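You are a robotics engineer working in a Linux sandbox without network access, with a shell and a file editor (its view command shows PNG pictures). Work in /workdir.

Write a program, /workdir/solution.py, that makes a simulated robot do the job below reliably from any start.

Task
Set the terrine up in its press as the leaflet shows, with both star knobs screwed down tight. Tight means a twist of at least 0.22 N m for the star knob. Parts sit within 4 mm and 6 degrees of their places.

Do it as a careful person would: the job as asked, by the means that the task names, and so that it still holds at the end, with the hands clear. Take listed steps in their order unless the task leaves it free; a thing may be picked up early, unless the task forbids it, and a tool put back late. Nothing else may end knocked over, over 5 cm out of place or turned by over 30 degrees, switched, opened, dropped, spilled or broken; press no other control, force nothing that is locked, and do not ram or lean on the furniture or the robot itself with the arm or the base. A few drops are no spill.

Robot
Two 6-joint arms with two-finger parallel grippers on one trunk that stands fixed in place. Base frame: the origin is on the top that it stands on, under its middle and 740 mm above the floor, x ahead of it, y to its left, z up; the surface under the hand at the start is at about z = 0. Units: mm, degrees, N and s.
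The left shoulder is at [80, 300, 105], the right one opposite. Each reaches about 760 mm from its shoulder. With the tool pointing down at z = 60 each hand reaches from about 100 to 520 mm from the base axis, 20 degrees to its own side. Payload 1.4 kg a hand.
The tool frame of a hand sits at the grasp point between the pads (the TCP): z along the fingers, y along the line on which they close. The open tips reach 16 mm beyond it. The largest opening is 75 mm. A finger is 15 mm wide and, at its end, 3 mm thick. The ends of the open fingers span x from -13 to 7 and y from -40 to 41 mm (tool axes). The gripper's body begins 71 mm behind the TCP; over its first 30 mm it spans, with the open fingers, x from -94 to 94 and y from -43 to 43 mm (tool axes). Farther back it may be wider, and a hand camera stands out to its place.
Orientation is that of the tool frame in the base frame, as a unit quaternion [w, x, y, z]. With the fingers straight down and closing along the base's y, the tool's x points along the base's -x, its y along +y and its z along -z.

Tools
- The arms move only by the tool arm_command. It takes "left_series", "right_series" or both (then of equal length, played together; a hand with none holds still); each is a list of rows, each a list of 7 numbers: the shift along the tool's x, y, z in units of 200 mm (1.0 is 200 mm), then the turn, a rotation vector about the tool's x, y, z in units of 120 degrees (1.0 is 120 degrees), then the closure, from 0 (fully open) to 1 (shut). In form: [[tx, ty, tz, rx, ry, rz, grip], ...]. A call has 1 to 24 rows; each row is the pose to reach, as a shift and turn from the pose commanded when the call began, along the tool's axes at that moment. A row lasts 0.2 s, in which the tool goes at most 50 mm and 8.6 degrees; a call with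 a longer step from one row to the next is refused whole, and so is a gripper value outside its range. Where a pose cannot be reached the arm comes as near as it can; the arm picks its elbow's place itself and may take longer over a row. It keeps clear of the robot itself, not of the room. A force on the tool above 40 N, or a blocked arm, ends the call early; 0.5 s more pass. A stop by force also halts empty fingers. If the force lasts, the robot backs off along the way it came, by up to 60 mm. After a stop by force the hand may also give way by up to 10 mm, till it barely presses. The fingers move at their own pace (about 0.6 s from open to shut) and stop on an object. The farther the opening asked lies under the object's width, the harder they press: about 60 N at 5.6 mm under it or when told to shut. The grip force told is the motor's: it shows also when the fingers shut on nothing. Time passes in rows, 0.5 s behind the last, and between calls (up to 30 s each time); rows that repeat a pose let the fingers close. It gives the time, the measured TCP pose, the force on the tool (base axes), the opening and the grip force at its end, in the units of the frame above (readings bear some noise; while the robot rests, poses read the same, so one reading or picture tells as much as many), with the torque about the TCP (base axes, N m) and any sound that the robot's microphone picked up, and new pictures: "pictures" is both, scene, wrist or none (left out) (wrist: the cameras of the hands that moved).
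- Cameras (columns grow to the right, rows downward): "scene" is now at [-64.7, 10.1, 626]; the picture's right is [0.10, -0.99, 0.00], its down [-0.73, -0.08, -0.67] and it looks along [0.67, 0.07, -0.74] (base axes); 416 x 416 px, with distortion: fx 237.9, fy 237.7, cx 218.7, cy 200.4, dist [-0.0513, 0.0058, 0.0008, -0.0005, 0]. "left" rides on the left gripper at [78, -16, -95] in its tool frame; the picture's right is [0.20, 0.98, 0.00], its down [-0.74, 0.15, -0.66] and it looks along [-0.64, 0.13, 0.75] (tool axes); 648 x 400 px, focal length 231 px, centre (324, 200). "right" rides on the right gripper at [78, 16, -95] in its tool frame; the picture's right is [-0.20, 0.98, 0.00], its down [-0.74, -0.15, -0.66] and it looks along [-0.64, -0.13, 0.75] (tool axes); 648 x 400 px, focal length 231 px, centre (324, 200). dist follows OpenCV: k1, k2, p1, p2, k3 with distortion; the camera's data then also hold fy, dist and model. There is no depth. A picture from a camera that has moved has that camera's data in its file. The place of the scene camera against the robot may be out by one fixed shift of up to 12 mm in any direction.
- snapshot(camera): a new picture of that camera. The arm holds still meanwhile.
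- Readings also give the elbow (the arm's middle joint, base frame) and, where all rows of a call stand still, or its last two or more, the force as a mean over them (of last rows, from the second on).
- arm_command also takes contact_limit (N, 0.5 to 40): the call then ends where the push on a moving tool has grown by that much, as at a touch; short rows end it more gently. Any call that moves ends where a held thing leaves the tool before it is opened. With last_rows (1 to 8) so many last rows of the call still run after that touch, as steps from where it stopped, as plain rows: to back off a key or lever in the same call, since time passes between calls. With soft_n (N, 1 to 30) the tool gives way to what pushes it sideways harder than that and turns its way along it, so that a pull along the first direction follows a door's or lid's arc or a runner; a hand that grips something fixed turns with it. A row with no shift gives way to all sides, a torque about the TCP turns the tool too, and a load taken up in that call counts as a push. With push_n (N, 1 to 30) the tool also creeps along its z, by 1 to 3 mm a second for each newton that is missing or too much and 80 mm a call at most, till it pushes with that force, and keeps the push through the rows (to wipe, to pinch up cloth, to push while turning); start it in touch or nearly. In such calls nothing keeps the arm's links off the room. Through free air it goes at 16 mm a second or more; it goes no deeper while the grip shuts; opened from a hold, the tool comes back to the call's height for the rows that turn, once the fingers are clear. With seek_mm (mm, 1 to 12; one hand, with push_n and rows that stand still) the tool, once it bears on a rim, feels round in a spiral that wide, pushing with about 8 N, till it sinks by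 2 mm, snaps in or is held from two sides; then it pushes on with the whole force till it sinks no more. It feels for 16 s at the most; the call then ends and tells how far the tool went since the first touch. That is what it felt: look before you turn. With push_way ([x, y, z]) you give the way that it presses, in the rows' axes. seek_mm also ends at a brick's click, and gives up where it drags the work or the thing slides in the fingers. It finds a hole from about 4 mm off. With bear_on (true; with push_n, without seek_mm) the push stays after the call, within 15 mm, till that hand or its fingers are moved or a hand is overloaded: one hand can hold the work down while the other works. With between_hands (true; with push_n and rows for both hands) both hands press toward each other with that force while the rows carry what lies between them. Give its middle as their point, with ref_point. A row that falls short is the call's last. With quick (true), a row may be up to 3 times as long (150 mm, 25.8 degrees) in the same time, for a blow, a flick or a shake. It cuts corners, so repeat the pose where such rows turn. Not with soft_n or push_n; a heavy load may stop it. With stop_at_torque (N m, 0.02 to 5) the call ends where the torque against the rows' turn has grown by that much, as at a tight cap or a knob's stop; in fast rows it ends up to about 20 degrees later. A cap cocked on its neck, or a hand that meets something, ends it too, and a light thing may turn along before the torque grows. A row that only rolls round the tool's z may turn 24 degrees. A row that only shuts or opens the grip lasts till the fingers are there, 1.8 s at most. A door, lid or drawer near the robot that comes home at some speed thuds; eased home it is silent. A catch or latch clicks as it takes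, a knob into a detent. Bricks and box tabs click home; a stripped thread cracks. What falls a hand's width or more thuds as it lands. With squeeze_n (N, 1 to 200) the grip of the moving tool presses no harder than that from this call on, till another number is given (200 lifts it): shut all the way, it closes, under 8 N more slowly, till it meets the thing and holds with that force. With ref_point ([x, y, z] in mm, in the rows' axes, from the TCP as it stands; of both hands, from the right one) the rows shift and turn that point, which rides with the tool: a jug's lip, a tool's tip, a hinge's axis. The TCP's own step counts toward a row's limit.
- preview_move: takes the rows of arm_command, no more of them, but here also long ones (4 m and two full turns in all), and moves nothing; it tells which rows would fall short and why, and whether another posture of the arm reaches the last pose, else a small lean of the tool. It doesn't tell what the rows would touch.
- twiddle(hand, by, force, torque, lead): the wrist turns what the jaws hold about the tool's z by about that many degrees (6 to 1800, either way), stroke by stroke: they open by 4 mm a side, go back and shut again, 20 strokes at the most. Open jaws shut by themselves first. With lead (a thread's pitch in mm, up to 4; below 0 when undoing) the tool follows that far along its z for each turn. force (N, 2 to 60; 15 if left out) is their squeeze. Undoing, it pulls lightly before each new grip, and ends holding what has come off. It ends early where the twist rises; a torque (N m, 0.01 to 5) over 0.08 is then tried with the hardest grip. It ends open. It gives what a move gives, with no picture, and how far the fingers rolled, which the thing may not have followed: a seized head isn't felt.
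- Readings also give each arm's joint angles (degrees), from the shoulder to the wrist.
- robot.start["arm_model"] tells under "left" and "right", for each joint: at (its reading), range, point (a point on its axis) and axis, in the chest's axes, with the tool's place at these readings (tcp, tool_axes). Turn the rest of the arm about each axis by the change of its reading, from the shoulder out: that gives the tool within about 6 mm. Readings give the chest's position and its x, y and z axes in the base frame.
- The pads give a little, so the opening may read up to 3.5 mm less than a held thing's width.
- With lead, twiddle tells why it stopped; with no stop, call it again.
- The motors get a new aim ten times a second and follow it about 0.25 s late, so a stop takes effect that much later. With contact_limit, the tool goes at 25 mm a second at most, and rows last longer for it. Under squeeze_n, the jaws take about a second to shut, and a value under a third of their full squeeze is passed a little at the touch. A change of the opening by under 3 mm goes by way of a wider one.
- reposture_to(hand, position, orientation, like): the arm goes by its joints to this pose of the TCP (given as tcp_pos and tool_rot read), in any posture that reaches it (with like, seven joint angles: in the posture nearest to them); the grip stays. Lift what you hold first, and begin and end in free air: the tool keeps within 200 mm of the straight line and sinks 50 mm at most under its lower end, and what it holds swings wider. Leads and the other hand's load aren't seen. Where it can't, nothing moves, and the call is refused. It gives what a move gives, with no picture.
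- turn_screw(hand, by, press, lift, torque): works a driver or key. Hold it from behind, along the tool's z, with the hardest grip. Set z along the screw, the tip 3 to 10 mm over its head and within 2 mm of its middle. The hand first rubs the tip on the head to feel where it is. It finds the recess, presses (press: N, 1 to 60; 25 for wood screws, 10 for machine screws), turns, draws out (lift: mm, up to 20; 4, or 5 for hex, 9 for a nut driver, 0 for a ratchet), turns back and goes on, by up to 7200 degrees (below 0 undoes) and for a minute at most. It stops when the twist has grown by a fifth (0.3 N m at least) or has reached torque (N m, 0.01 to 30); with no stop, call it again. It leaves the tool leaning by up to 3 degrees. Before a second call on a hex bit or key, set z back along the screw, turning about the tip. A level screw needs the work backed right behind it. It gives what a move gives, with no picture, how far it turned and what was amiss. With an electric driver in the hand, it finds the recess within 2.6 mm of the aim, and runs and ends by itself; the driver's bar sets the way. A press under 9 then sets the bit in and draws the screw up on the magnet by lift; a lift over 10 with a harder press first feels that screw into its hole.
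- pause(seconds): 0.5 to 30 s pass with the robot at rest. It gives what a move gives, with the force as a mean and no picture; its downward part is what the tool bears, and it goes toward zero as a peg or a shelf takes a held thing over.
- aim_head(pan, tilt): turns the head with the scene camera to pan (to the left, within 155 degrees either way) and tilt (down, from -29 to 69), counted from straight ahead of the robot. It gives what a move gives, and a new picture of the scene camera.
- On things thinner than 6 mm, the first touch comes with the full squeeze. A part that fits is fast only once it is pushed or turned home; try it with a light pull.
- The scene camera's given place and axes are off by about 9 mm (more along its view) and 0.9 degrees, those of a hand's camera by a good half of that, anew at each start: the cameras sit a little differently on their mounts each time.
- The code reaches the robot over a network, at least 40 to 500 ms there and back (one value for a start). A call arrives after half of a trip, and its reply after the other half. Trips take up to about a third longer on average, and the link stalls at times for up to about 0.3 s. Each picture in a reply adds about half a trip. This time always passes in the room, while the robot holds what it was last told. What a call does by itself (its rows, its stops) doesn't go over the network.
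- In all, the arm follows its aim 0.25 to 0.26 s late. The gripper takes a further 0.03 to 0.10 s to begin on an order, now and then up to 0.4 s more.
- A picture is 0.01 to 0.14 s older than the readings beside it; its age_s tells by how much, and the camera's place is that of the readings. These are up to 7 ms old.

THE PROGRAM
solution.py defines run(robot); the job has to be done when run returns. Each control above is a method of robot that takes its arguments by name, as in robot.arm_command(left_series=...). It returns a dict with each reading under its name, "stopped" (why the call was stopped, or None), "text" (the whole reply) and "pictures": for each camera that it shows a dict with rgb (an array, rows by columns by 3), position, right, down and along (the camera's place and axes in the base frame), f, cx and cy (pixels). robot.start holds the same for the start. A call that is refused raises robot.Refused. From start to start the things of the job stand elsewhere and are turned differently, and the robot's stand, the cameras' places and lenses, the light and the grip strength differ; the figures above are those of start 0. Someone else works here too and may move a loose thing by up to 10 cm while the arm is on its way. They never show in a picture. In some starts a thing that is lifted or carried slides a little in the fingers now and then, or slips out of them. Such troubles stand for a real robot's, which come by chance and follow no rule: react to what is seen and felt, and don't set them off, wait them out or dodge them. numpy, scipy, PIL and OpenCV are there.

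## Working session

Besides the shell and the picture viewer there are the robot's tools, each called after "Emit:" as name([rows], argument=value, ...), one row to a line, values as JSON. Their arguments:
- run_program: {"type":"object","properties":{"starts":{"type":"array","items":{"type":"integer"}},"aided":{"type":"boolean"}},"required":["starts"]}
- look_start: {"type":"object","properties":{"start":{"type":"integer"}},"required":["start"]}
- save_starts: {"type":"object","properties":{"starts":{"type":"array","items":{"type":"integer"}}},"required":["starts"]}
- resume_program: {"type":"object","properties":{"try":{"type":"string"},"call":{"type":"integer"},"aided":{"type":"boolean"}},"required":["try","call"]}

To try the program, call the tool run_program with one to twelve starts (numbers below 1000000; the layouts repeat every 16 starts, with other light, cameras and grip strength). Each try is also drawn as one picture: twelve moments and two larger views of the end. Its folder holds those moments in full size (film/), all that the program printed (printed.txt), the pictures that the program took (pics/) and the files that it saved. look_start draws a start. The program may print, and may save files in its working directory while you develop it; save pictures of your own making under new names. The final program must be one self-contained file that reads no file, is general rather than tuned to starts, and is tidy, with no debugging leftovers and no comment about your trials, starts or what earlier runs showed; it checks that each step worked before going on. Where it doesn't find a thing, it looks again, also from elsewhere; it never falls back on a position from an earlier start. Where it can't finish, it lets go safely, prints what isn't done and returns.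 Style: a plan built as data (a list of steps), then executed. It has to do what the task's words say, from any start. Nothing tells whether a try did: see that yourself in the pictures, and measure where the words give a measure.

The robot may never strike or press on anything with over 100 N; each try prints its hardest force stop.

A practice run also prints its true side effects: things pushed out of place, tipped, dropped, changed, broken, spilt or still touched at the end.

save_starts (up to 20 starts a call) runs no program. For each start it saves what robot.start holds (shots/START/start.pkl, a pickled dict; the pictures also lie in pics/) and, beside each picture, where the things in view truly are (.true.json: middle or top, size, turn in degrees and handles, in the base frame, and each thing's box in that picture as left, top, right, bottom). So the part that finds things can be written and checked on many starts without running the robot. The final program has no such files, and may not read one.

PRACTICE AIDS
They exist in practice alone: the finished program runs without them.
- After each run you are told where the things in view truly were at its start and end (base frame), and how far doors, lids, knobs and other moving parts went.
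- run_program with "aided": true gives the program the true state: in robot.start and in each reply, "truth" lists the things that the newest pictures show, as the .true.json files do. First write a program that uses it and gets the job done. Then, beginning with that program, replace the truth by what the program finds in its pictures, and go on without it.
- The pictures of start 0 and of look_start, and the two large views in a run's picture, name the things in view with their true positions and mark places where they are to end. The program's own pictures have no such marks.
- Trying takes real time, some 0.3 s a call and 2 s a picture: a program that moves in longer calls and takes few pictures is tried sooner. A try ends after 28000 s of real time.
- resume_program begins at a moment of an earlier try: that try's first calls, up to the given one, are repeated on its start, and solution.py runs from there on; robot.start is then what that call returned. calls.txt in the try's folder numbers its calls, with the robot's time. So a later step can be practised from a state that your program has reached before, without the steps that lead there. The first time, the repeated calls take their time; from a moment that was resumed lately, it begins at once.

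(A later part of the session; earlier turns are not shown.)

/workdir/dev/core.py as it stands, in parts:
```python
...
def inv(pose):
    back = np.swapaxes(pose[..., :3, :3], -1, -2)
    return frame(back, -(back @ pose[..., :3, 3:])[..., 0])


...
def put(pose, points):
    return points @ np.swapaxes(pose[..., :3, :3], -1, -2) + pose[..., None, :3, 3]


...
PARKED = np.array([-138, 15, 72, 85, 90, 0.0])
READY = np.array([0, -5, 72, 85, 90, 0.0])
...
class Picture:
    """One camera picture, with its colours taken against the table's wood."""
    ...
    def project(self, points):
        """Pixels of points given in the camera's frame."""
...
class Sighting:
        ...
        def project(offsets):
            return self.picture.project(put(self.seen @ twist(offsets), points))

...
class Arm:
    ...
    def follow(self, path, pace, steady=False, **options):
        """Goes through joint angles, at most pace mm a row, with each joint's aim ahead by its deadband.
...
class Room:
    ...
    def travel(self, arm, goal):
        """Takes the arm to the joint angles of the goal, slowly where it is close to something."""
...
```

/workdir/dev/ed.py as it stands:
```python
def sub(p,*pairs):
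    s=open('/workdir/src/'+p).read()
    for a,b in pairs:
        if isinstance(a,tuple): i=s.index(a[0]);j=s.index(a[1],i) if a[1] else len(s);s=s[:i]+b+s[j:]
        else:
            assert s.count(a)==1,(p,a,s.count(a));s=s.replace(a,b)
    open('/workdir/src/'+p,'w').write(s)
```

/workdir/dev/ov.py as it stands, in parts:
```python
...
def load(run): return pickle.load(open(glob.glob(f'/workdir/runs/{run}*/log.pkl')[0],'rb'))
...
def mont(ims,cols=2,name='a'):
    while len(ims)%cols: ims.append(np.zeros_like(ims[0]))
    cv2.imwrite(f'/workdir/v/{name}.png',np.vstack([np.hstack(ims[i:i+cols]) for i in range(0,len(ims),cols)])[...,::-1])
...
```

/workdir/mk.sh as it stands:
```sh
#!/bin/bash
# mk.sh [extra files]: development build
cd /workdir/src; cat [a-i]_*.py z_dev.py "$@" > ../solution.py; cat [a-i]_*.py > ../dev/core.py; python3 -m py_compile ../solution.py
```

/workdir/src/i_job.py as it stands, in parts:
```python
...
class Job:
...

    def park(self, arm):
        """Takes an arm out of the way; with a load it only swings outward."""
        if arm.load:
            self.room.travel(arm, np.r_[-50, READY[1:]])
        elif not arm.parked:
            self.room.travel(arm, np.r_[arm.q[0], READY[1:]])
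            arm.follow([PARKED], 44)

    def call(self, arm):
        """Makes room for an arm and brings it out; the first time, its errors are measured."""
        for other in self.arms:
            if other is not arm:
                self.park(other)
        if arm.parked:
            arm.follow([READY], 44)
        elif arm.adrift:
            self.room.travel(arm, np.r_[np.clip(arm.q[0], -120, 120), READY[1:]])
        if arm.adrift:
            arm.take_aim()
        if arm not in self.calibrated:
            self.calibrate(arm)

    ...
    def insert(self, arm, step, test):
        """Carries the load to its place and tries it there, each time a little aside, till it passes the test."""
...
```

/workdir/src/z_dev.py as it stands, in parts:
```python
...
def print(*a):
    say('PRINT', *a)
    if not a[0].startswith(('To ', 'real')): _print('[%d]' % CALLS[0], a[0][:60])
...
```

```bash
cd /workdir; sed -n 301,530p src/i_job.py; cat src/z_dev.py
```

```text
    def release(self, arm, carrier):
        """Lets go of the load where it stands and draws back."""
        thing = arm.load
        arm.relax()
        self.belief.hand_over(thing, carrier, (0.8, 0.8, 1.5, 1, 1, 1))
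        arm.load = None
        arm.grip(min(arm.width + 15, WIDEST))
        self.withdraw(arm, 40)

    def set_down(self, arm, spot):
        """Puts the load on the table."""
        thing, descent = arm.load, Descent(self.planner, arm, lambda: upright(spot, arm.overhang()), 0)
        self.room.travel(arm, arm.posture(descent.tool(16)))
        self.check_load(arm)
        arm.glide(descent.tool(4), 4)
        arm.push = 1
        arm.glide(descent.tool(-1.5), 3)
        self.release(arm, None)
        self.belief.assume(thing, upright(thing.pose, 0), ON_TABLE * 2)
        self.look(arm, thing)

    def seat(self, step):
        """Where a step's part is to go: as near its place on the press as its play in the part beneath allows."""
        base = inv(self.press.place()) @ self.first(step.base).place()
        yaw = (yaw_of(base) + 90) % 180 - 90
        off = base[:2, 3] + (0, step.x * np.radians(yaw))
        x, y = np.sign(off) * np.maximum(abs(off) - step.play, 0)
        return self.press.place() @ shift(step.x + x, y, step.height) @ turn(Z, yaw)

    def fetch(self, step):
        """Takes a part for a step; if no one grasp will do, it is first moved to where one does."""
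        goal = self.seat(step)
        for hop in range(3):
            loose = self.unused(step.kind)
            if not loose:
                raise Trouble(f"no {step.kind} is to be seen")
            choice, thing = min(((self.planner.choose(thing, goal, step.entry), thing) for thing in loose),
                                key=lambda pair: pair[0].cost)
            cost, spot = self.planner.relay(thing, goal, step.entry) if choice.cost > 45 else (np.inf, None)
            if cost < choice.cost - 10 * hop:
                choice = self.planner.choose(thing, spot, 0)
            else:
                spot = None
            if choice.arm:
                self.take(thing, choice)
                if spot is None:
                    return choice.arm
                self.set_down(choice.arm, spot)
            elif tilt_of(thing.place()) > 80:  # a block that lies may as well be stood on its other end
                self.belief.assume(thing, thing.place() @ shift(z=thing.shape.height) @ turn(X, 180), FLAT)
        self.lose(thing, "cannot be brought to its place from where it seems to be")

    def insert(self, arm, step, test):
        """Carries the load to its place and tries it there, each time a little aside, till it passes the test."""
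        marks = dict.fromkeys([self.press, self.first(step.base)])
        descent = Descent(self.planner, arm, lambda: self.seat(step), step.entry)
        self.room.travel(arm, arm.posture(descent.tool(step.entry + 14)))
        seen = self.check_load(arm, *marks)
        for attempt in range(5):
            arm.check_slide()
            arm.settle(descent.tool(step.entry + 7), 1.5, 2)
            seen += self.check_load(arm, *marks)
            if True not in seen and False in seen:
                self.lose(self.press)
            arm.settle(descent.tool(step.entry + 4), 0.7, 5)
            if test(descent):
                return
            arm.push = None
            arm.glide(shift(z=step.entry + 7 - descent.height()) @ arm.place(), 4)
            descent.step_aside(descent.tried)
        raise Trouble(f"the {step.kind} does not go in")

    def sits_well(self, thing, step):
        offset = shift(-step.x, 0, -step.height) @ thing.pose
        yaw = (yaw_of(offset) + 90) % 180 - 90 if thing.part.turns == 2 else 0
        down = offset[2, 3] < max(4, step.entry / 3)
        return down and norm(offset[:2, 3]) < 3.5 and np.hypot(yaw, tilt_of(offset)) < 5

    def in_place(self, step):
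        """The step's part if, after some trouble, it proves to sit in its place all the same."""
        for thing in self.unused(step.kind):
            if thing.carrier is self.press:
                self.inspect(thing)
                if self.sits_well(thing, step):
                    return thing
        return None

    # ---- the actions of the plan, which return their part

    def place(self, step):
        """Sets a part in its place and checks in a picture that it sits there."""
        thing = self.in_place(step)
        if not thing:
            arm = self.fetch(step)
            thing = arm.load
            self.insert(arm, step, Descent.sinks)
            self.release(arm, self.press)
            seen = self.look(arm, *dict.fromkeys([self.press, self.first(step.base)]), thing)[-1]
            if not (seen and self.sits_well(thing, step)):
                raise Trouble(f"the {step.kind} is not seen to sit well")
        self.belief.constrain(thing, upright(thing.pose, step.height), (9, 9, 0.4, 0.3, 0.3, 9))
        self.press.riders.append(thing)
        return thing

    def fasten(self, step):
        """Starts a knob on its stud and screws it tight."""
        knob = self.in_place(step)
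        if not knob:
            arm = self.fetch(step)
            knob = arm.load
            self.insert(arm, step, Descent.bites)
            self.release(arm, self.press)
            self.belief.assume(knob, shift(step.x, 0, step.height) @ turn(Z, yaw_of(knob.pose)),
                               (0.4, 0.4, 1, 0.5, 0.5, 4), self.press)
            self.look(arm, self.press, knob)
        if not self.tighten(knob):
            self.belief.assume(knob, self.seat(step) @ turn(Z, yaw_of(knob.pose)), ON_TABLE + ASKEW)
            raise Trouble("the knob has not taken to its thread")
        return knob

    def tighten(self, knob):
        """Spins a knob down in a light grip and, when it stops, turns it on in a firm one.  Tells if it is tight."""
        choice = self.planner.turning(knob)
        if not choice.arm:
            raise Trouble("the knob is out of reach")
        arm, free = choice.arm, []
        self.approach(knob, choice._replace(grip=choice.grip._replace(opening=56)), 40)

        def swing(start, end, opening, **options):
            arm.opening = opening
            angles = np.linspace(start, end, 2 + int(abs(end - start) / 7))[1:]
            arm.trace(knob.place() @ turn(Z, -angles) @ choice.reach, 40, **options)
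            return arm.reply[arm.name + "_wrist_torque"][Z]

        for stroke in range(STROKES + 6):
            arm.push = 1.5 if stroke < 4 else None
            torque = swing(0, STROKE, 0, squeeze_n=LIGHT_SQUEEZE)
            arm.push = None
            if not arm.holds():
                self.lose(knob)
            knob.pose[2, 3] = max(knob.pose[2, 3] - PITCH * STROKE / 360, TIGHT_HEIGHT)
            idle = np.clip(np.median(free), 0.04, 0.15) if free else 0.1
            free.append(torque)
            if torque > STIFF_TORQUE or stroke >= STROKES:
                swing(STROKE, STROKE / 2, 56)
                arm.grip(0)
                for angle in np.arange(STROKE / 2, STROKE, 1.2):
                    if swing(angle, angle + 1.2, 0) > idle + TIGHT_TORQUE:
                        arm.relax()
                        arm.grip(56)
                        self.withdraw(arm, 40)
                        return True
            swing(STROKE, 0, 56)
        return False

    # ---- going through the plan

    def free_hands(self):
        """After trouble, gets the hands and their loads clear of the work."""
        for arm in self.arms:
            arm.push, arm.adrift = None, True
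            if not arm.load and arm.opening < WIDEST:
                arm.grip(min(max(arm.width + 15 * (arm.opening == 0), arm.opening), WIDEST))
            if not arm.parked and self.room.gaps(arm, arm.q, arm.width, arm.load) < 22:
                self.withdraw(arm, 30)
            if arm.load:
                self.check_load(arm)

    def put_loads_down(self):
        for arm in self.arms:
            if arm.load:
                self.set_down(arm, self.planner.resting_place(arm))

    def carry_out(self, step):
        """Does a step, trying again after trouble, and tells whether it is done."""
        for attempt in range(TRIES):
            self.planner.whim = 2.0 * attempt
            try:
                if attempt:
                    self.free_hands()
                if attempt % 3 == 2:
                    self.calibrated.clear()
                if self.finder.missing:
                    self.survey(step)
                if any(arm.load for arm in self.arms):
                    self.put_loads_down()
                    self.survey(step)
                if not self.calibrated:
                    self.call_any()
                self.done[step] = getattr(self, step.action)(step)
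                return True
            except Trouble as trouble:
                print(f"To {step.action} the {step.kind}: {trouble}.")
                self.finder.troubled.add(step.kind)
        return False

    def stand_down(self):
        """Leaves the hands empty and clear.  A load for which there is no room is lowered till it touches."""
        for attempt in range(6):
            with suppress(Trouble):
                for arm in self.arms:
                    if arm.load and attempt > 2:
                        arm.lower_load()
                if attempt or len(self.done) < len(PLAN):
                    self.free_hands()
                    self.put_loads_down()
                for arm in self.arms:
                    self.park(arm)
                return
        print("The hands could not be parked.")

    def run(self):
        for arm in self.arms:
            with suppress(Trouble):
                arm.follow([np.r_[arm.q[0], READY[1:]], PARKED], 44)
        for step in PLAN:
            if not self.carry_out(step):
                break
        self.stand_down()
        left = [f"{step.action} the {step.kind}" for step in PLAN if step not in self.done]
        print("Not done: " + ", ".join(left) + "." if left else "The terrine is in its press and both knobs are tight.")


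def run(robot):
    Job(robot).run()


import pickle, time, traceback, sys
np.set_printoptions(precision=1, suppress=True, linewidth=250)
LOG, CALLS, NOW = [], [0], {}
NAMES = {'terrine press': 'press', 'drip tray': 'tray', 'terrine mould': 'mould', 'pressing plate': 'plate', 'bridge bar': 'bar', 'pusher block': 'block', 'star knob': 'knob'}
OUT = open('say.txt', 'w')
_print = print
def say(*a): _print('[%d]' % CALLS[0], *[round(float(x), 2) if isinstance(x, float) else x for x in a], file=OUT, flush=True)
def print(*a):
    say('PRINT', *a)
    if not a[0].startswith(('To ', 'real')): _print('[%d]' % CALLS[0], a[0][:60])
class Spy:
    def __init__(s, r): s.r = r; s.start = r.start; s.Refused = r.Refused; s.truth = r.start.get('truth')
    def __getattr__(s, n):
        def f(**k):
            if CALLS[0] > 800: raise SystemExit('too long')
            o = getattr(s.r, n)(**k); CALLS[0] += 1
            if o.get('pictures'): s.truth = o.get('truth')
            odd = [l for l in o['text'].split('\n') if l and not l.startswith(('left_', 'right_', 'chest', 'head', 'time', 'left joints allow', 'right joints allow'))]
            if o.get('stopped') or (odd and n == 'arm_command'): say('   REPLY:', o.get('stopped'), odd)
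            return o
        return f
def wrap(cls, name, after):
    old = getattr(cls, name)
    def new(s, *a, **k):
        t0 = time.process_time(); r = old(s, *a, **k); after(s, r, time.process_time() - t0, *a, **k); return r
    setattr(cls, name, new)
_cmd = Arm.command
def cmd(s, aims, **k):
    q0, a0 = s.q, s.aim
    try: _cmd(s, aims, **k)
    finally:
        who = [f.name for f in traceback.extract_stack(limit=7)[:-1] if f.name not in ('new', 'follow', 'trace')][-3:]
        f, tq, d = s.reply[s.name + '_wrist_force'], s.reply[s.name + '_wrist_torque'], NOW.get('descent')
        LOG.append(dict(kind='move', n=CALLS[0], h=s.name, who=who, q0=q0, a0=a0, aims=np.array(aims), q=s.q, sag=s.bend, load=s.load and (s.load.kind, s.load.pose), w=s.width, f=f, tq=tq, err=s.errors.copy()))
        if d and s is d.arm and s.load is d.thing and 'travel' not in who: say('      mv', '.'.join(who), untwist(d.offset()), 'F', f, 'w', s.width)
        elif 'tighten' in who: say('      mv', '.'.join(who), s.place()[:3, 3], 'yaw %.1f' % yaw_of(s.place() @ turn(Z, 90)), 'F', f, 'T', tq, 'w', s.width, s.reply[s.name + '_gripper_force'])
Arm.command = cmd
wrap(Descent, '__init__', lambda s, *a: NOW.update(descent=s))
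wrap(Descent, 'step_aside', lambda s, *a: say('   ASIDE', untwist(s.aside)))
wrap(Job, 'sits_well', lambda s, r, t, th, step: say('   SEAT', th.kind, r, th.pose[:3, 3], 'yaw %.1f tilt %.1f' % (yaw_of(th.pose), tilt_of(th.pose))))
def chosen(s, c, t, th, *a): say('CHOOSE', th.kind, c.cost, c.arm and (c.arm.name, c.grip[:4], untwist(inv(DOWN) @ c.reach)[3:]), '%.1fs' % t)
wrap(Planner, 'choose', chosen); wrap(Planner, 'turning', chosen)
wrap(Planner, 'relay', lambda s, r, t, *a: say('RELAY', r[0], r[1] is not None and (r[1][:2, 3], round(yaw_of(r[1]))), '%.1fs' % t))
FITS = []
wrap(Sighting, 'fit', lambda s, f, t: FITS.append((s, f)))
_obs = Belief.observe
def obs(s, eye, picture, thing, others=(), *a, **k):
    t0 = time.process_time(); FITS.clear(); r = _obs(s, eye, picture, thing, others, *a, **k); S, f = FITS[0]
    tr = [t for t in (eye.robot.truth or []) if NAMES.get(t['name']) == thing.kind]; p = thing.place(); c = put(p, np.array([[0, 0, getattr(thing.shape, 'height', 0) / 2]]))[0]
    t = min(tr, key=lambda t: norm(c - t['centre']), default=None)
    say('   obs', getattr(eye, 'name', 'head'), thing.kind + '*' * thing.held, {True: 'OK', False: 'FAIL', None: 'none'}[r], f and ('s%.2f l%d' % (f.support, f.length)), f and f.offset, *[('alone' if thing.riders and S_.shape is thing.shape else 'wide') + ' s%.2f' % g.support + (' %s' % g.offset if g.support > f.support + 0.1 or thing.riders and S_.shape is thing.shape else '') for S_, g in FITS[1:] if g],
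        'at', c, *(['err', c - t['centre'], 'yaw %.1f' % ((yaw_of(p) - t['yaw'] + 180 / getattr(thing.part, 'turns', 2)) % (360 / getattr(thing.part, 'turns', 2)) - 180 / getattr(thing.part, 'turns', 2)), 'tilt', t['tilt']] if t else []))
    if thing.kind != 'fingers': LOG.append(dict(kind='obs', n=CALLS[0], h=getattr(eye, 'name', 'head'), thing=thing.kind, held=thing.held, data=picture.data, wood=eye.wood, covered=np.packbits(picture.covered), seen=S.seen, spread=S.spread, others=[(o.kind, S.seen @ inv(p) @ o.place()) for o in others], riders=[(o.kind, o.pose) for o in thing.riders], fit=f and tuple(f), ok=bool(r), truth=eye.robot.truth, w=getattr(eye, 'width', 0), place=p, err=eye.errors.copy(), camera=eye.camera(picture)))
    return r
Belief.observe = obs
wrap(Head, 'snap', lambda s, p, t, *a: LOG.append(dict(kind='scene', n=CALLS[0], data=p.data, wood=s.wood, truth=s.robot.truth, q=[arm.q for arm in NOW['job'].arms], aim=a)))
_adopt = Finder.adopt
def adopt(s, thing, finds, least):
    finds = sorted(finds, key=lambda f: -f.merit); r = _adopt(s, thing, finds, least)
    say('ADOPT', thing.kind, least, r and (thing.place()[:3, 3], round(yaw_of(thing.place())), round(tilt_of(thing.place()))), *['%.2f%s' % (f.merit, f.pose[:3, 3].round().astype(int)) for f in finds[:5]])
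    return r
Finder.adopt = adopt
wrap(Arm, 'snap', lambda s, p, t: LOG.append(dict(kind='wrist', n=CALLS[0], h=s.name, data=p.data, wood=s.wood, covered=np.packbits(p.covered), camera=s.camera(p))))
def run(robot):
    t0 = time.time()
    try:
        NOW['job'] = job = Job(Spy(robot)); job.run()
    finally:
        print('real %.0f cpu %.0f' % (time.time() - t0, time.process_time())); pickle.dump(LOG, open('log.pkl', 'wb'))
```

```bash
cd /workdir; cat dev/ed.py; cat dev/t5.py; cat dev/base.py | head -60; cat dev/mockall.sh; ls runs | tail -40
```

```text
def sub(p,*pairs):
    s=open('/workdir/src/'+p).read()
    for a,b in pairs:
        if isinstance(a,tuple): i=s.index(a[0]);j=s.index(a[1],i) if a[1] else len(s);s=s[:i]+b+s[j:]
        else:
            assert s.count(a)==1,(p,a,s.count(a));s=s.replace(a,b)
    open('/workdir/src/'+p,'w').write(s)
from sv import *
cases=(('023_start48',28,'tray'),('023_start50',30,'tray'),('023_start54',29,'tray'),('023_start49',375,'bar'),('023_start49',155,'plate'),('023_start49',28,'tray'),('023_start49',108,'mould'))
for run,n,kind in cases:
    L=load(run);E0=[e for e in L if e['kind']=='scene'][:3];job,views=survey(E0);f=job.finder
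    f.find_leaflets(views);f.scan(views,SURE);f.troubled.add(kind)
    E=[e for e in L if e['kind']=='scene' and e['n']>n][:3];_,v=survey(E);views=[(job.head,p) for _,p in v]
    th=job.first(kind);th.forget();order=['tray','mould','plate','block','bar']
    for t in job.things:
        if t.kind in order[:order.index(kind)]: t.forget()
    F=sorted(f.search(th,views),key=lambda x:-x.merit);ok=f.adopt(th,F,LIKELY)
    if ok: f.measure(th,views)
    print(run,kind,[(t['centre'],t['yaw'],t['tilt']) for e in E for t in e['truth'] if NAMES.get(t['name'])==kind][:1],'->',ok,'%.2f'%F[0].merit,put(th.place(),np.array([[0,0,th.shape.height/2]]))[0].round(),round(yaw_of(th.place())),round(tilt_of(th.place())))
import numpy as np, cv2, pickle, os
from scipy.spatial.transform import Rotation as Rot
np.set_printoptions(precision=2,suppress=True,linewidth=170)
R0=np.diag([-1.,1,-1])
def q2R(q): return Rot.from_quat([q[1],q[2],q[3],q[0]]).as_matrix()
def R2q(R): x=Rot.from_matrix(R).as_quat(); return [x[3],x[0],x[1],x[2]]
def rx(a): c,s=np.cos(np.radians(a)),np.sin(np.radians(a)); return np.array([[1,0,0],[0,c,-s],[0,s,c]])
def ry(a): c,s=np.cos(np.radians(a)),np.sin(np.radians(a)); return np.array([[c,0,s],[0,1,0],[-s,0,c]])
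def rz(a): c,s=np.cos(np.radians(a)),np.sin(np.radians(a)); return np.array([[c,-s,0],[s,c,0],[0,0,1]])
def T(R=np.eye(3),p=(0,0,0)):
    M=np.eye(4);M[:3,:3]=R;M[:3,3]=p;return M
def inv(M): return T(M[:3,:3].T,-M[:3,:3].T@M[:3,3])
def rv(R): return Rot.from_matrix(R[:3,:3]).as_rotvec(degrees=True)
def ori(yaw,tilt=0): return rz(yaw)@ry(-tilt)@R0
SG={'left':1,'right':-1}
LO=np.array([-148,-88,2,-88,2,-118.]);HI=np.array([148,118,175,88,178,118.])
def fk(h,q,links=False):
    s=SG[h];Z=rz(-s*q[0]);S=np.array([60,300*s,105.])+Z@[20,0,0]
    E=S+Z@ry(q[1])@[0,0,264.];P=E+Z@ry(q[1]+q[2]-90)@[245,0,60.]
    A=Z@ry(q[1]+q[2]+q[3]-180);W=P+A@[0,0,-74.]
    R=A@rx(s*(q[4]-90))@rz(s*q[5])@R0
    M=T(R,W+R@[44,0,166.3])
    return (M,np.array([S,E,P,W])) if links else M
L2=np.hypot(245,60);B2=np.degrees(np.arctan2(60,245))
def ik(h,M):
    s=SG[h];R=M[:3,:3];W=M[:3,3]-R@[44,0,166.3]-[60,300*s,105]
    psi=np.degrees(np.arctan2(W[1],W[0]));L=rz(-psi)@R@R0
    phi=np.degrees(np.arctan2(L[0,2],L[2,2]));al=np.degrees(np.arcsin(-L[1,2]));ga=np.degrees(np.arctan2(L[1,0],L[1,1]))
    r=np.hypot(W[0],W[1])-20+74*np.sin(np.radians(phi));z=W[2]+74*np.cos(np.radians(phi))
    d=np.hypot(r,z)
    if d>264+L2-1 or d<40: return None
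    q2=np.degrees(np.arctan2(r,z)-np.arccos((264**2+d*d-L2*L2)/(2*264*d)))
    bend=np.degrees(np.arccos((d*d-264**2-L2*L2)/(2*264*L2)));q3=bend+B2
    return np.array([-s*psi,q2,q3,phi+180-q2-q3,90+s*al,s*ga])
def margin(q): return -99 if q is None else min((q-LO).min(),(HI-q).min())
def cam_T(p): 
    R=np.array([p['right'],p['down'],p['along']],float).T
    u,_,v=np.linalg.svd(R); return T(u@v,p['position'])
def joints(o,h): return np.array(o[h+'_joint angles'])[[0,1,3,4,5,6]]
def tcp(o,h): return T(q2R(o[h+'_tool_rot']),o[h+'_tcp_pos'])
def app(M,P): return P@M[:3,:3].T+M[:3,3]
cd /workdir/dev; (python3 mock.py 0 1 2 3 4 5 6 7 > /tmp/m1 2>&1 & python3 mock.py 8 9 10 11 12 13 14 15 > /tmp/m2 2>&1; wait; cat /tmp/m1 /tmp/m2 | uniq | cut -c1-330 | head -70)
020_start70
020_start71
021_start72
021_start73
021_start74
021_start75
021_start76
021_start77
021_start78
021_start79
021_start80
021_start83
021_start86
021_start87
022_start90
022_start93
023_start48
023_start49
023_start50
023_start52
023_start54
023_start56
023_start57
023_start58
023_start60
023_start61
023_start62
023_start63
024_start48
024_start49
024_start50
024_start52
024_start53
024_start55
024_start56
024_start57
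024_start58
024_start60
024_start61
024_start62
```

```bash
cd /workdir; cat dev/sv.py; cp -r src old/src_024; ./py - <<'E'
import sys; sys.path.insert(0,'dev')
from ed import sub
sub('i_job.py',
("""    def park(self, arm):
        \"\"\"Takes an arm out of the way; with a load it only swings outward.\"\"\"
""","""    def fold(self, arm):
        \"\"\"Draws an arm in, about where it points, but not so far inward that it would meet the head's pole.\"\"\"
        self.room.travel(arm, np.r_[np.clip(arm.q[0], -120, 60), READY[1:]])

    def park(self, arm):
        \"\"\"Takes an arm out of the way; with a load it only swings outward.\"\"\"
"""),
("""            self.room.travel(arm, np.r_[arm.q[0], READY[1:]])
            arm.follow([PARKED], 44)
""","""            self.fold(arm)
            arm.follow([PARKED], 44)
"""),
("""            self.room.travel(arm, np.r_[np.clip(arm.q[0], -120, 120), READY[1:]])
""","""            self.fold(arm)
"""))
E
./mk.sh; cat py; grep -n "ADOPT tray\|PRINT" runs/024_start50/say.txt | cut -c1-220 | head -40
```

```text
# first survey, offline, on logged head pictures
from ov import *
import time
NAMES = {'terrine press': 'press', 'drip tray': 'tray', 'terrine mould': 'mould', 'pressing plate': 'plate', 'bridge bar': 'bar', 'pusher block': 'block', 'star knob': 'knob'}
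class R:
    start=pickle.load(open('/workdir/shots/0/start.pkl','rb'))
def survey(E):
    job=Job(R());job.head.wood=E[0]['wood']
    views=[]
    for e in E:
        p=Picture(e['data'],e['wood'])
        for arm,q in zip(job.arms,e['q']):
            arm.q=q
            for hull in arm.hulls(): p.cover(put(inv(job.head.camera(p)),hull),1)
        views.append((job.head,p))
    return job,views
if __name__=='__main__':
  for r in sys.argv[1:]:
    L=load(r);E=[e for e in L if e['kind']=='scene'][:3];job,views=survey(E);f=job.finder;t0=time.process_time();out=[]
    old=f.adopt
    def adopt(thing,finds,least):
        finds=list(finds);ok=old(thing,finds,least)
        if thing.part:
            T=[t for e in E for t in e['truth'] if NAMES.get(t['name'])==thing.kind]
            free=[x for x in finds if not f.taken(thing,x.pose)]
            a=max([x.merit for x in free if x.error[2]<1 and tilt_of(x.pose)<45],default=0);b=max([x.merit for x in free if x.error[2]>1 or tilt_of(x.pose)>45],default=0)
            d=min(norm(thing.place()[:2,3]-t['centre'][:2]) for t in T) if ok else -1
            out.append('%s %.2f/%.2f%s'%(thing.kind[:2],a,b,' !!' if b>a or d>20 or d<0 else ''))
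        return ok
    f.adopt=adopt;f.find_leaflets(views);f.scan(views,SURE)
    print(r[-2:],' '.join(out),'%.0fs'%(time.process_time()-t0),flush=True)
PYTHONPATH=/workdir/dev:$PYTHONPATH OPENBLAS_NUM_THREADS=1 exec python3 "$@"
8:[7] ADOPT tray 1.27 (array([258.5, 424.5,  -0. ]), -71, 0) 1.64[258 424   0] 1.55[258 423   0]
112:[47] ADOPT tray 1.27 (array([258.4, 423.7,  -0. ]), -71, 0) 1.66[258 424   0] 1.61[258 423   0] 1.35[258 424   0] 1.33[258 423   0]
154:[68] ADOPT tray 1.27 (array([259.4, 423. ,  -0. ]), -71, 0) 1.66[259 423   0] 1.61[259 423   0] 1.35[259 423   0] 1.33[259 423   0]
186:[71] ADOPT tray 1.27 (array([259.4, 423.2,  -0. ]), -71, 0) 1.67[259 423   0] 1.60[259 423   0] 1.35[259 423   0] 1.32[259 423   0]
218:[88] ADOPT tray 1.27 (array([259.4, 423. ,  -0. ]), -71, 0) 1.67[259 423   0] 1.61[259 423   0] 1.36[259 423   0] 1.32[259 423   0]
253:[107] ADOPT tray 1.27 (array([259.4, 423. ,  -0. ]), -71, 0) 1.67[259 423   0] 1.62[260 423   0] 1.36[259 423   0] 1.33[259 423   0]
284:[126] ADOPT tray 1.27 (array([259.7, 423. ,  -0. ]), -71, 0) 1.67[260 423   0] 1.62[260 423   0] 1.36[260 423   0] 1.33[260 423   0]
310:[129] ADOPT tray 1.27 (array([259.6, 423. ,  -0. ]), -71, 0) 1.66[260 423   0] 1.60[260 423   0] 1.35[260 423   0] 1.32[260 423   0]
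336:[132] ADOPT tray 1.27 (array([259.5, 423.1,  -0. ]), -71, 0) 1.67[259 423   0] 1.62[260 423   0] 1.36[259 423   0] 1.33[260 423   0] 0.86[371  24  12]
365:[152] PRINT To place the tray: the left arm stopped: stopped in row 24 (left hand): the held thing left the tool; the commanded pose is now the measured one.
369:[160] ADOPT tray 1.27 False 1.06[602  -1   8] 0.97[610  -7   8] 0.96[569  -8  32] 0.95[610  -7   8] 0.94[384  36  22]
387:[163] ADOPT tray 1.27 False 0.93[379  39  22] 0.92[381  50  14] 0.92[606  -5   9] 0.90[373  40  20] 0.89[645 292   6]
389:[167] ADOPT tray 1.27 False 0.86[368  18  23] 0.85[ 714 -544    9] 0.81[347  88  32] 0.81[ 657 -478   24] 0.80[372  42  12]
391:[169] ADOPT tray 1.27 False 0.90[347  44  16] 0.87[352  49  13] 0.71[557  29  33] 0.69[523   1  37] 0.60[581   4  33]
393:[171] ADOPT tray 1.27 False 0.97[348  49  21] 0.97[349  54  14] 0.90[596  -6   7] 0.82[359  57  40] 0.78[376  68  21]
395:[173] ADOPT tray 1.27 False 1.13[373  28  15] 1.13[371  32  22] 0.90[ -47 -748  -19] 0.84[ 487 -484    0] 0.83[595 -17   2]
398:[175] ADOPT tray 1.27 (array([375.1,  33. ,  22.2]), 89, 10) 1.41[375  33  22] 1.41[377  29  16] 0.96[ 666 -444   36] 0.89[ 714 -532    7] 0.79[594 -19   2]
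404:[179] PRINT To place the tray: the tray is not where it was thought to be.
408:[187] ADOPT tray 1.27 False 0.99[610  -6   8] 0.96[610  -7   8] 0.96[571 -15  32] 0.90[576  -7  32] 0.89[646 294   6]
426:[190] ADOPT tray 1.27 False 0.96[310  -6  29] 0.93[599  -6   4] 0.90[647 295   6] 0.89[363  74  33] 0.89[645 292   6]
569:[210] ADOPT tray 1.27 False 0.96[565  12  28] 0.92[602  -1   1] 0.87[ 655 -482   25] 0.84[567   1  29] 0.82[ 661 -505   35]
571:[212] ADOPT tray 1.27 False 0.93[341  44   7] 0.86[594   6  -1] 0.86[546  23  26] 0.77[532   8  24] 0.76[ 504 -169   17]
573:[214] ADOPT tray 1.27 False 0.97[364  62  14] 0.93[358  58  20] 0.89[599   6   6] 0.81[580  22  34] 0.77[554  16  27]
575:[216] ADOPT tray 1.27 False 1.01[373  33  23] 0.93[ 703 -519    7] 0.85[644 298   8] 0.84[377  35  14] 0.82[ 647 -409   36]
577:[218] ADOPT tray 1.27 False 1.25[372  35  22] 1.22[375  32  16] 0.89[638 294   4] 0.85[ 699 -503    5] 0.82[587  -9   1]
579:[220] ADOPT tray 1.27 False 0.72[649 327   0] 0.67[ 84 712  22] 0.65[654 328  11] 0.63[139 661   0] 0.60[ 80 740   0]
581:[222] ADOPT tray 1.27 False 1.00[343  58  19] 0.91[604  -6   5] 0.89[347  41   8] 0.88[566   0  26] 0.83[566  -2  32]
583:[224] ADOPT tray 1.27 False 0.81[349  86  34] 0.79[360  22  14] 0.77[367  28  23] 0.75[375  88   8] 0.73[ -49 -291   27]
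616:[240] ADOPT tray 1.27 False 1.04[352  46  12] 1.04[350  40  19] 0.86[344  13  31] 0.86[353  53   9] 0.80[347  38  35]
618:[242] ADOPT tray 1.27 False 0.87[463  -6  29] 0.83[638 153  15] 0.76[353  31  31] 0.73[480 -40  17] 0.68[315  34  24]
620:[244] ADOPT tray 1.27 False 1.17[ 436 -695   32] 1.15[ 437 -695   32] 0.95[596 -13   2] 0.85[548 -10  23] 0.72[543  -3  29]
622:[247] ADOPT tray 1.27 False 0.82[378  41  20] 0.80[597  -9   3] 0.79[626 -16   6] 0.77[377  31   7] 0.76[316 760   8]
625:[249] ADOPT tray 1.27 False 0.95[362  48  16] 0.95[365  46  23] 0.74[585 -12   6] 0.68[550 -54  28] 0.68[634  30  11]
626:[251] ADOPT tray 1.27 False 0.63[ 467 -422    0] 0.55[ 525 -505    0] 0.54[ 441 -431    9] 0.53[ 530 -444    0] 0.45[ 508 -433   11]
627:[253] ADOPT tray 1.27 False 0.94[325 -34  14] 0.87[302  -8  34] 0.85[321  18  39] 0.80[297 -52  37] 0.77[288 -66  36]
628:[255] ADOPT tray 1.27 False 1.04[341  45   9] 0.81[637 -43   7] 0.73[704 405   0] 0.67[688 381   9] 0.66[358  38  16]
629:[255] ADOPT tray 1.1 (array([371.2,  34.9,  22.4]), 94, 4) 1.26[371  35  22] 1.21[374  32  16] 1.17[ 436 -695   32] 1.15[ 437 -695   32] 1.05[343  37   6]
656:[259] PRINT To place the tray: the tray is not where it was thought to be.
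660:[267] ADOPT tray 1.27 False 1.08[602  -1   8] 0.96[607  -6   9] 0.92[598  -5   5] 0.90[577 -10  33] 0.89[646 293   6]
678:[270] ADOPT tray 1.27 False 0.95[311   4  29] 0.94[599  -5   5] 0.90[647 295   5] 0.87[598 229   2] 0.87[629 289  34]
```

```bash
cd /workdir; cat dev/drops.py; cat dev/ov.py; grep -l "left the tool\|slipped out" runs/0{1[5-9],2*}_start*/say.txt | wc -l; grep -h "PRINT.*\(left the tool\|slipped out\)" runs/0{1[5-9],20,21}_start*/say.txt | cut -c1-100
```

```text
from ov import *
import re
for d in sorted(sum([glob.glob('/workdir/runs/%s*/'%a) for a in sys.argv[1:]],[])):
    txt=open(d+'say.txt').read() if os.path.exists(d+'say.txt') else ''
    ns=[int(m[1]) for m in re.finditer(r'\[(\d+)\] +REPLY: stopped[^\n]*left the tool',txt)]
    if not ns: continue
    L=pickle.load(open(d+'log.pkl','rb'))
    for n in ns:
        i=next(i for i,e in enumerate(L) if e['kind']=='move' and e['n']==n);e=L[i]
        prev=[x for x in L[:i] if x['kind']=='move' and x['h']==e['h']]
        k=max(j for j,x in enumerate(prev) if not x['load']);g=prev[k];held=next((x["load"] for x in prev[k+1:]),("?",np.eye(4)))
        P=[x for x in L[:i] if x['kind']=='obs' and x['thing']=='press'][-1]['place']
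        s=SIDES[e['h']];a=(forward(s,g['q'])@held[1])[:3,3];b=(forward(s,e['q'])@held[1])[:3,3]
        print(d.split('/')[-2],n,held[0],e['who'][-2:],'calls since grip',n-g['n'],'moved %.0f'%norm((b-a)[:2]),'height %.0f'%(b-a)[2],'on press',put(inv(P),b[None])[0][:2].round(),'from',put(inv(P),a[None])[0][:2].round(),re.search(r'\[%d\] +REPLY: stopped in (row \d+)'%n,txt)[1])
        t=[x for x in L[i:] if x['kind'] in('obs','scene') and x.get('truth')]
        NM={'bar':'bridge bar','plate':'pressing plate','tray':'drip tray','mould':'terrine mould'}
        u=next((u for x in t for u in x['truth'] if u['name']==NM.get(held[0])),None)
        path=(forward(s,e['aims'])@held[1])[:,:3,3];path=put(inv(P),path).round().astype(int)
        if u: print('      landed',put(inv(P),np.array([u['centre']]))[0].round(),'tilt',u['tilt'],'path',' '.join('%d,%d,%d'%tuple(p) for p in path[1:13:2]))
import os;os.environ['OPENBLAS_NUM_THREADS']='1'
import pickle,sys,glob
from core import *
np.set_printoptions(precision=2, suppress=True, linewidth=200)
def load(run): return pickle.load(open(glob.glob(f'/workdir/runs/{run}*/log.pkl')[0],'rb'))
def pic(e):
    p=Picture(e['data'],e['wood']);p.covered=np.unpackbits(e['covered'])[:p.covered.size].reshape(p.covered.shape);return p
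def sight(e,p=None,shape=None):
    return Sighting(p or pic(e),shape or SHAPES[e['thing']],e['seen'],e['spread'],[(SHAPES[k],q) for k,q in e['others']])
def draw(e,refit=True,size=640,over=True,gamma=0.75,pad=12):
    S=sight(e);f=S.fit() if refit else (e['fit'] and Fit(*e['fit']))
    off=f.offset if f else np.zeros(6)
    pts,px,out,ln,c=S.visible(off)
    if len(px)<3: px=np.array([[0,0],[647,399.]]);over=False
    lo=np.maximum(px.min(0)-pad,0).astype(int);hi=np.minimum(px.max(0)+pad,S.picture.size).astype(int)
    k=min(size/(hi-lo)[0],size*0.75/(hi-lo)[1])
    im=(255*(e['data']['rgb'][lo[1]:hi[1],lo[0]:hi[0]]/255.)**gamma).astype(np.uint8)
    im=cv2.resize(im,None,fx=k,fy=k,interpolation=cv2.INTER_CUBIC)
    if over:
        m,cl=S.picture.edges_near(px,out,c,2)
        for p,w in zip(px,cl):
            q=((p+0.5-lo)*k-0.5).round().astype(int);cv2.circle(im,tuple(map(int,q)),1,(0,255,0) if w>0.4 else (255,0,255),-1)
    o=np.zeros((int(size*0.75)+1,size+1,3),np.uint8);o[:im.shape[0],:im.shape[1]]=im
    cv2.putText(o,'%d %s%s %s'%(e['n'],e['thing'],'*'*e['held'],f and '%.2f'%f.support),(3,14),0,0.5,(255,255,0),1)
    return o
def mont(ims,cols=2,name='a'):
    while len(ims)%cols: ims.append(np.zeros_like(ims[0]))
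    cv2.imwrite(f'/workdir/v/{name}.png',np.vstack([np.hstack(ims[i:i+cols]) for i in range(0,len(ims),cols)])[...,::-1])
if __name__=='__main__':
    L=load(sys.argv[1]);kind=sys.argv[2];ns=list(map(int,sys.argv[3:]))
    E=[e for e in L if e['kind']=='obs' and e['thing']==kind and (not ns or e['n'] in ns)]
    n=len(E);size=640 if n<=4 else 430 if n<=9 else 320
    mont([draw(e,size=size,over=not os.environ.get('RAW'),refit=not os.environ.get('OLD')) for e in E[:16]],2 if n<=4 else 3 if n<=9 else 4,os.environ.get('O','a'))
15
[191] PRINT place bar: the left arm stopped: stopped in row 8 (left hand): the held thing left the t
[186] PRINT place bar: the right arm stopped: stopped in row 10 (right hand): the held thing left th
[96] PRINT To place the plate: the right arm stopped: stopped in row 10 (right hand): the held thing
[112] PRINT To place the plate: the part has slipped out of the fingers.
[113] PRINT To place the plate: the left arm stopped: stopped in row 1 (right hand): the held thing 
[247] PRINT To place the plate: the right arm stopped: stopped in row 7 (right hand): the held thing
[178] PRINT To place the bar: the right arm stopped: stopped in row 11 (right hand): the held thing 
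[117] PRINT To place the plate: the right arm stopped: stopped in row 11 (right hand): the held thin
[577] PRINT To place the plate: the right arm stopped: stopped in row 9 (right hand): the held thing
[42] PRINT To place the tray: the left arm stopped: stopped in row 8 (left hand): the held thing lef
[52] PRINT To place the mould: the left arm stopped: stopped in row 11 (left hand): the held thing l
[159] PRINT To place the bar: the right arm stopped: stopped in row 10 (right hand): the held thing 
[178] PRINT To place the bar: the right arm stopped: stopped in row 12 (right hand): the held thing 
[864] PRINT To place the bar: the left arm stopped: stopped in row 4 (left hand): the held thing lef
[25] PRINT To place the tray: the left arm stopped: stopped in row 9 (left hand): the held thing lef
[168] PRINT To place the bar: the right arm stopped: stopped in row 12 (right hand): the held thing 
[188] PRINT To place the bar: the right arm stopped: stopped in row 9 (right hand): the held thing l
[342] PRINT To fasten the knob: the right arm stopped: stopped in row 11 (right hand): the held thin
[399] PRINT To fasten the knob: the left arm stopped: stopped in row 13 (left hand): the held thing 
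```

```bash
cd /workdir; ./py dev/drops.py 01 020 021 022 024 2>&1 | cut -c1-230
```

```text
015_start16 191 ? ['take', 'glide'] calls since grip 1 moved 5 height 32 on press [-2. -4.] from [-6. -1.] row 8
015_start29 186 bar ['insert', 'travel'] calls since grip 3 moved 124 height 163 on press [ -1. -17.] from [ -26. -138.] row 10
      landed [   3. -130.    6.] tilt 180 path -24,-119,83 -11,-107,128 -9,-68,150 1,-26,169 -7,1,157 -9,6,154
018_start48 96 plate ['insert', 'travel'] calls since grip 3 moved 111 height 132 on press [ 231. -369.] from [ 279. -469.] row 10
      landed [ 238. -434.   18.] tilt 0 path 270,-455,48 250,-436,96 232,-408,127 227,-361,128 217,-314,131 204,-268,133
018_start48 113 ? ['free_hands', 'grip'] calls since grip 16 moved 0 height 0 on press [-576.  475.] from [-576.  475.] row 1
018_start48 247 plate ['insert', 'travel'] calls since grip 3 moved 49 height 149 on press [-65. -83.] from [-102. -114.] row 7
      landed [ -86. -108.   18.] tilt 0 path -91,-101,79 -94,-103,139 -59,-74,154 -23,-39,149 9,-8,131 7,-2,111
018_start50 178 bar ['insert', 'travel'] calls since grip 3 moved 156 height 148 on press [48. 48.] from [ 58. 204.] row 11
      landed [ 57. 125.   6.] tilt 0 path 71,168,67 72,134,93 68,100,119 58,66,145 43,34,170 25,10,167
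018_start53 117 plate ['insert', 'travel'] calls since grip 3 moved 216 height 115 on press [139. -77.] from [ 269. -250.] row 11
      landed [ 199. -134.   18.] tilt 0 path 249,-205,56 224,-164,76 194,-127,95 159,-93,112 120,-65,127 76,-41,139
018_start53 577 plate ['insert', 'travel'] calls since grip 3 moved 124 height 132 on press [ 2. 20.] from [ 19. 143.] row 9
      landed [  7. 119.  18.] tilt 0 path 18,129,96 15,88,118 6,43,136 -5,8,137 -3,16,94 -2,17,88
018_start59 42 tray ['insert', 'travel'] calls since grip 4 moved 376 height 43 on press [ 9. -4.] from [-366.    8.] row 8
      landed [  2. -10.  26.] tilt 7 path -362,12,90 -352,5,142 -306,25,161 -257,33,182 -204,31,202 -151,18,219
020_start60 52 mould ['insert', 'travel'] calls since grip 3 moved 107 height 125 on press [  85. -101.] from [ 192. -115.] row 11
      landed [ 127. -136.   30.] tilt 0 path 156,-133,88 124,-139,134 104,-122,136 93,-107,130 80,-92,128 69,-76,125
020_start62 159 bar ['insert', 'travel'] calls since grip 3 moved 68 height 157 on press [ -87. -248.] from [-143. -287.] row 10
      landed [-123. -299.    6.] tilt 0 path -126,-289,77 -119,-298,126 -103,-278,147 -83,-243,157 -65,-208,165 -50,-172,171
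020_start68 178 bar ['insert', 'travel'] calls since grip 3 moved 179 height 170 on press [15. 48.] from [-60. 210.] row 12
      landed [ -4. 120.   6.] tilt 0 path -38,180,58 -20,148,91 -5,114,121 8,80,149 16,46,174 16,16,180
020_start71 864 bar ['set_down', 'travel'] calls since grip 58 moved 152 height 217 on press [-36.  36.] from [-180.   88.] row 4
021_start72 25 ? ['withdraw', 'glide'] calls since grip 1 moved 1 height 25 on press [-206.  147.] from [-206.  147.] row 9
021_start75 168 bar ['insert', 'travel'] calls since grip 3 moved 182 height 155 on press [ 2. 12.] from [100. 165.] row 12
      landed [ 54. 154.   6.] tilt 0 path 92,126,69 75,91,101 50,59,133 20,34,164 1,10,157 -3,3,149
021_start75 188 bar ['insert', 'travel'] calls since grip 3 moved 119 height 163 on press [38. 34.] from [ 53. 153.] row 9
      landed [ 52. 100.   6.] tilt 0 path 55,124,78 48,98,119 45,58,151 32,19,180 7,2,168 -1,2,157
021_start75 342 knob ['insert', 'travel'] calls since grip 3 moved 140 height 150 on press [ 39. -61.] from [ -77. -138.] row 11
021_start86 399 ? ['tighten', 'swing'] calls since grip 1 moved 25 height 0 on press [114. -14.] from [124.  10.] row 13
024_start50 152 tray ['insert', 'travel'] calls since grip 4 moved 439 height 144 on press [-37.   9.] from [378. 154.] row 24
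      landed [-22.  10.  69.] tilt 32 path 363,143,84 343,145,139 335,131,138 326,122,141 316,113,145 307,104,148
024_start61 227 mould ['insert', 'travel'] calls since grip 3 moved 99 height 111 on press [137. 152.] from [205. 225.] row 8
      landed [238. 223.  33.] tilt 0 path 228,228,86 185,187,105 141,156,115 97,134,122 64,122,126 16,112,129
```

```bash
cd /workdir; cat > dev/t8.py <<'E'
from sv import *
L=load('024_start50')
E=[e for e in L if e['kind'] in('scene','wrist') and 152<e['n']<178]
print([(e['kind'],e['n']) for e in E])
print([t for t in E[0]['truth'] if 'tray' in t['name'] or 'press' in t['name']])
ims=[]
for e in E:
    p=Picture(e['data'],e['wood']);cam=e.get('camera',p.pose)
    c=p.project(put(inv(cam),np.array([[356,17,69.]])))[0].astype(int)
    r=60 if e['kind']=='scene' else 130
    im=cv2.getRectSubPix(e['data']['rgb'],(2*r,2*r),tuple(map(float,c)))
    ims.append(cv2.resize(im,(330,330),interpolation=cv2.INTER_CUBIC))
mont(ims[:12],4)
E
./py dev/t8.py
```

```text
[('scene', 158), ('scene', 159), ('scene', 160), ('scene', 161), ('scene', 162), ('scene', 163), ('wrist', 167), ('wrist', 169), ('wrist', 171), ('wrist', 173), ('wrist', 175), ('wrist', 177)]
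[{'name': 'terrine press', 'centre': [365.0, 39.0, 67.0], 'size': [270.0, 116.0, 134.0], 'yaw': -95.0, 'tilt': 0, 'foot_top_z': [0.0, 134.0]}, {'name': 'drip tray', 'centre': [356.0, 17.0, 69.0], 'size': [190.0, 85.0, 20.0], 'yaw': -105.0, 'tilt': 32, 'foot_top_z': [11.0, 127.0]}, {'name': 'pressing plate', 'centre': [551.0, -223.0, 18.0], 'size': [151.0, 47.0, 36.0], 'yaw': 6.0, 'tilt': 0, 'foot_top_z': [0.0, 36.0]}]
```

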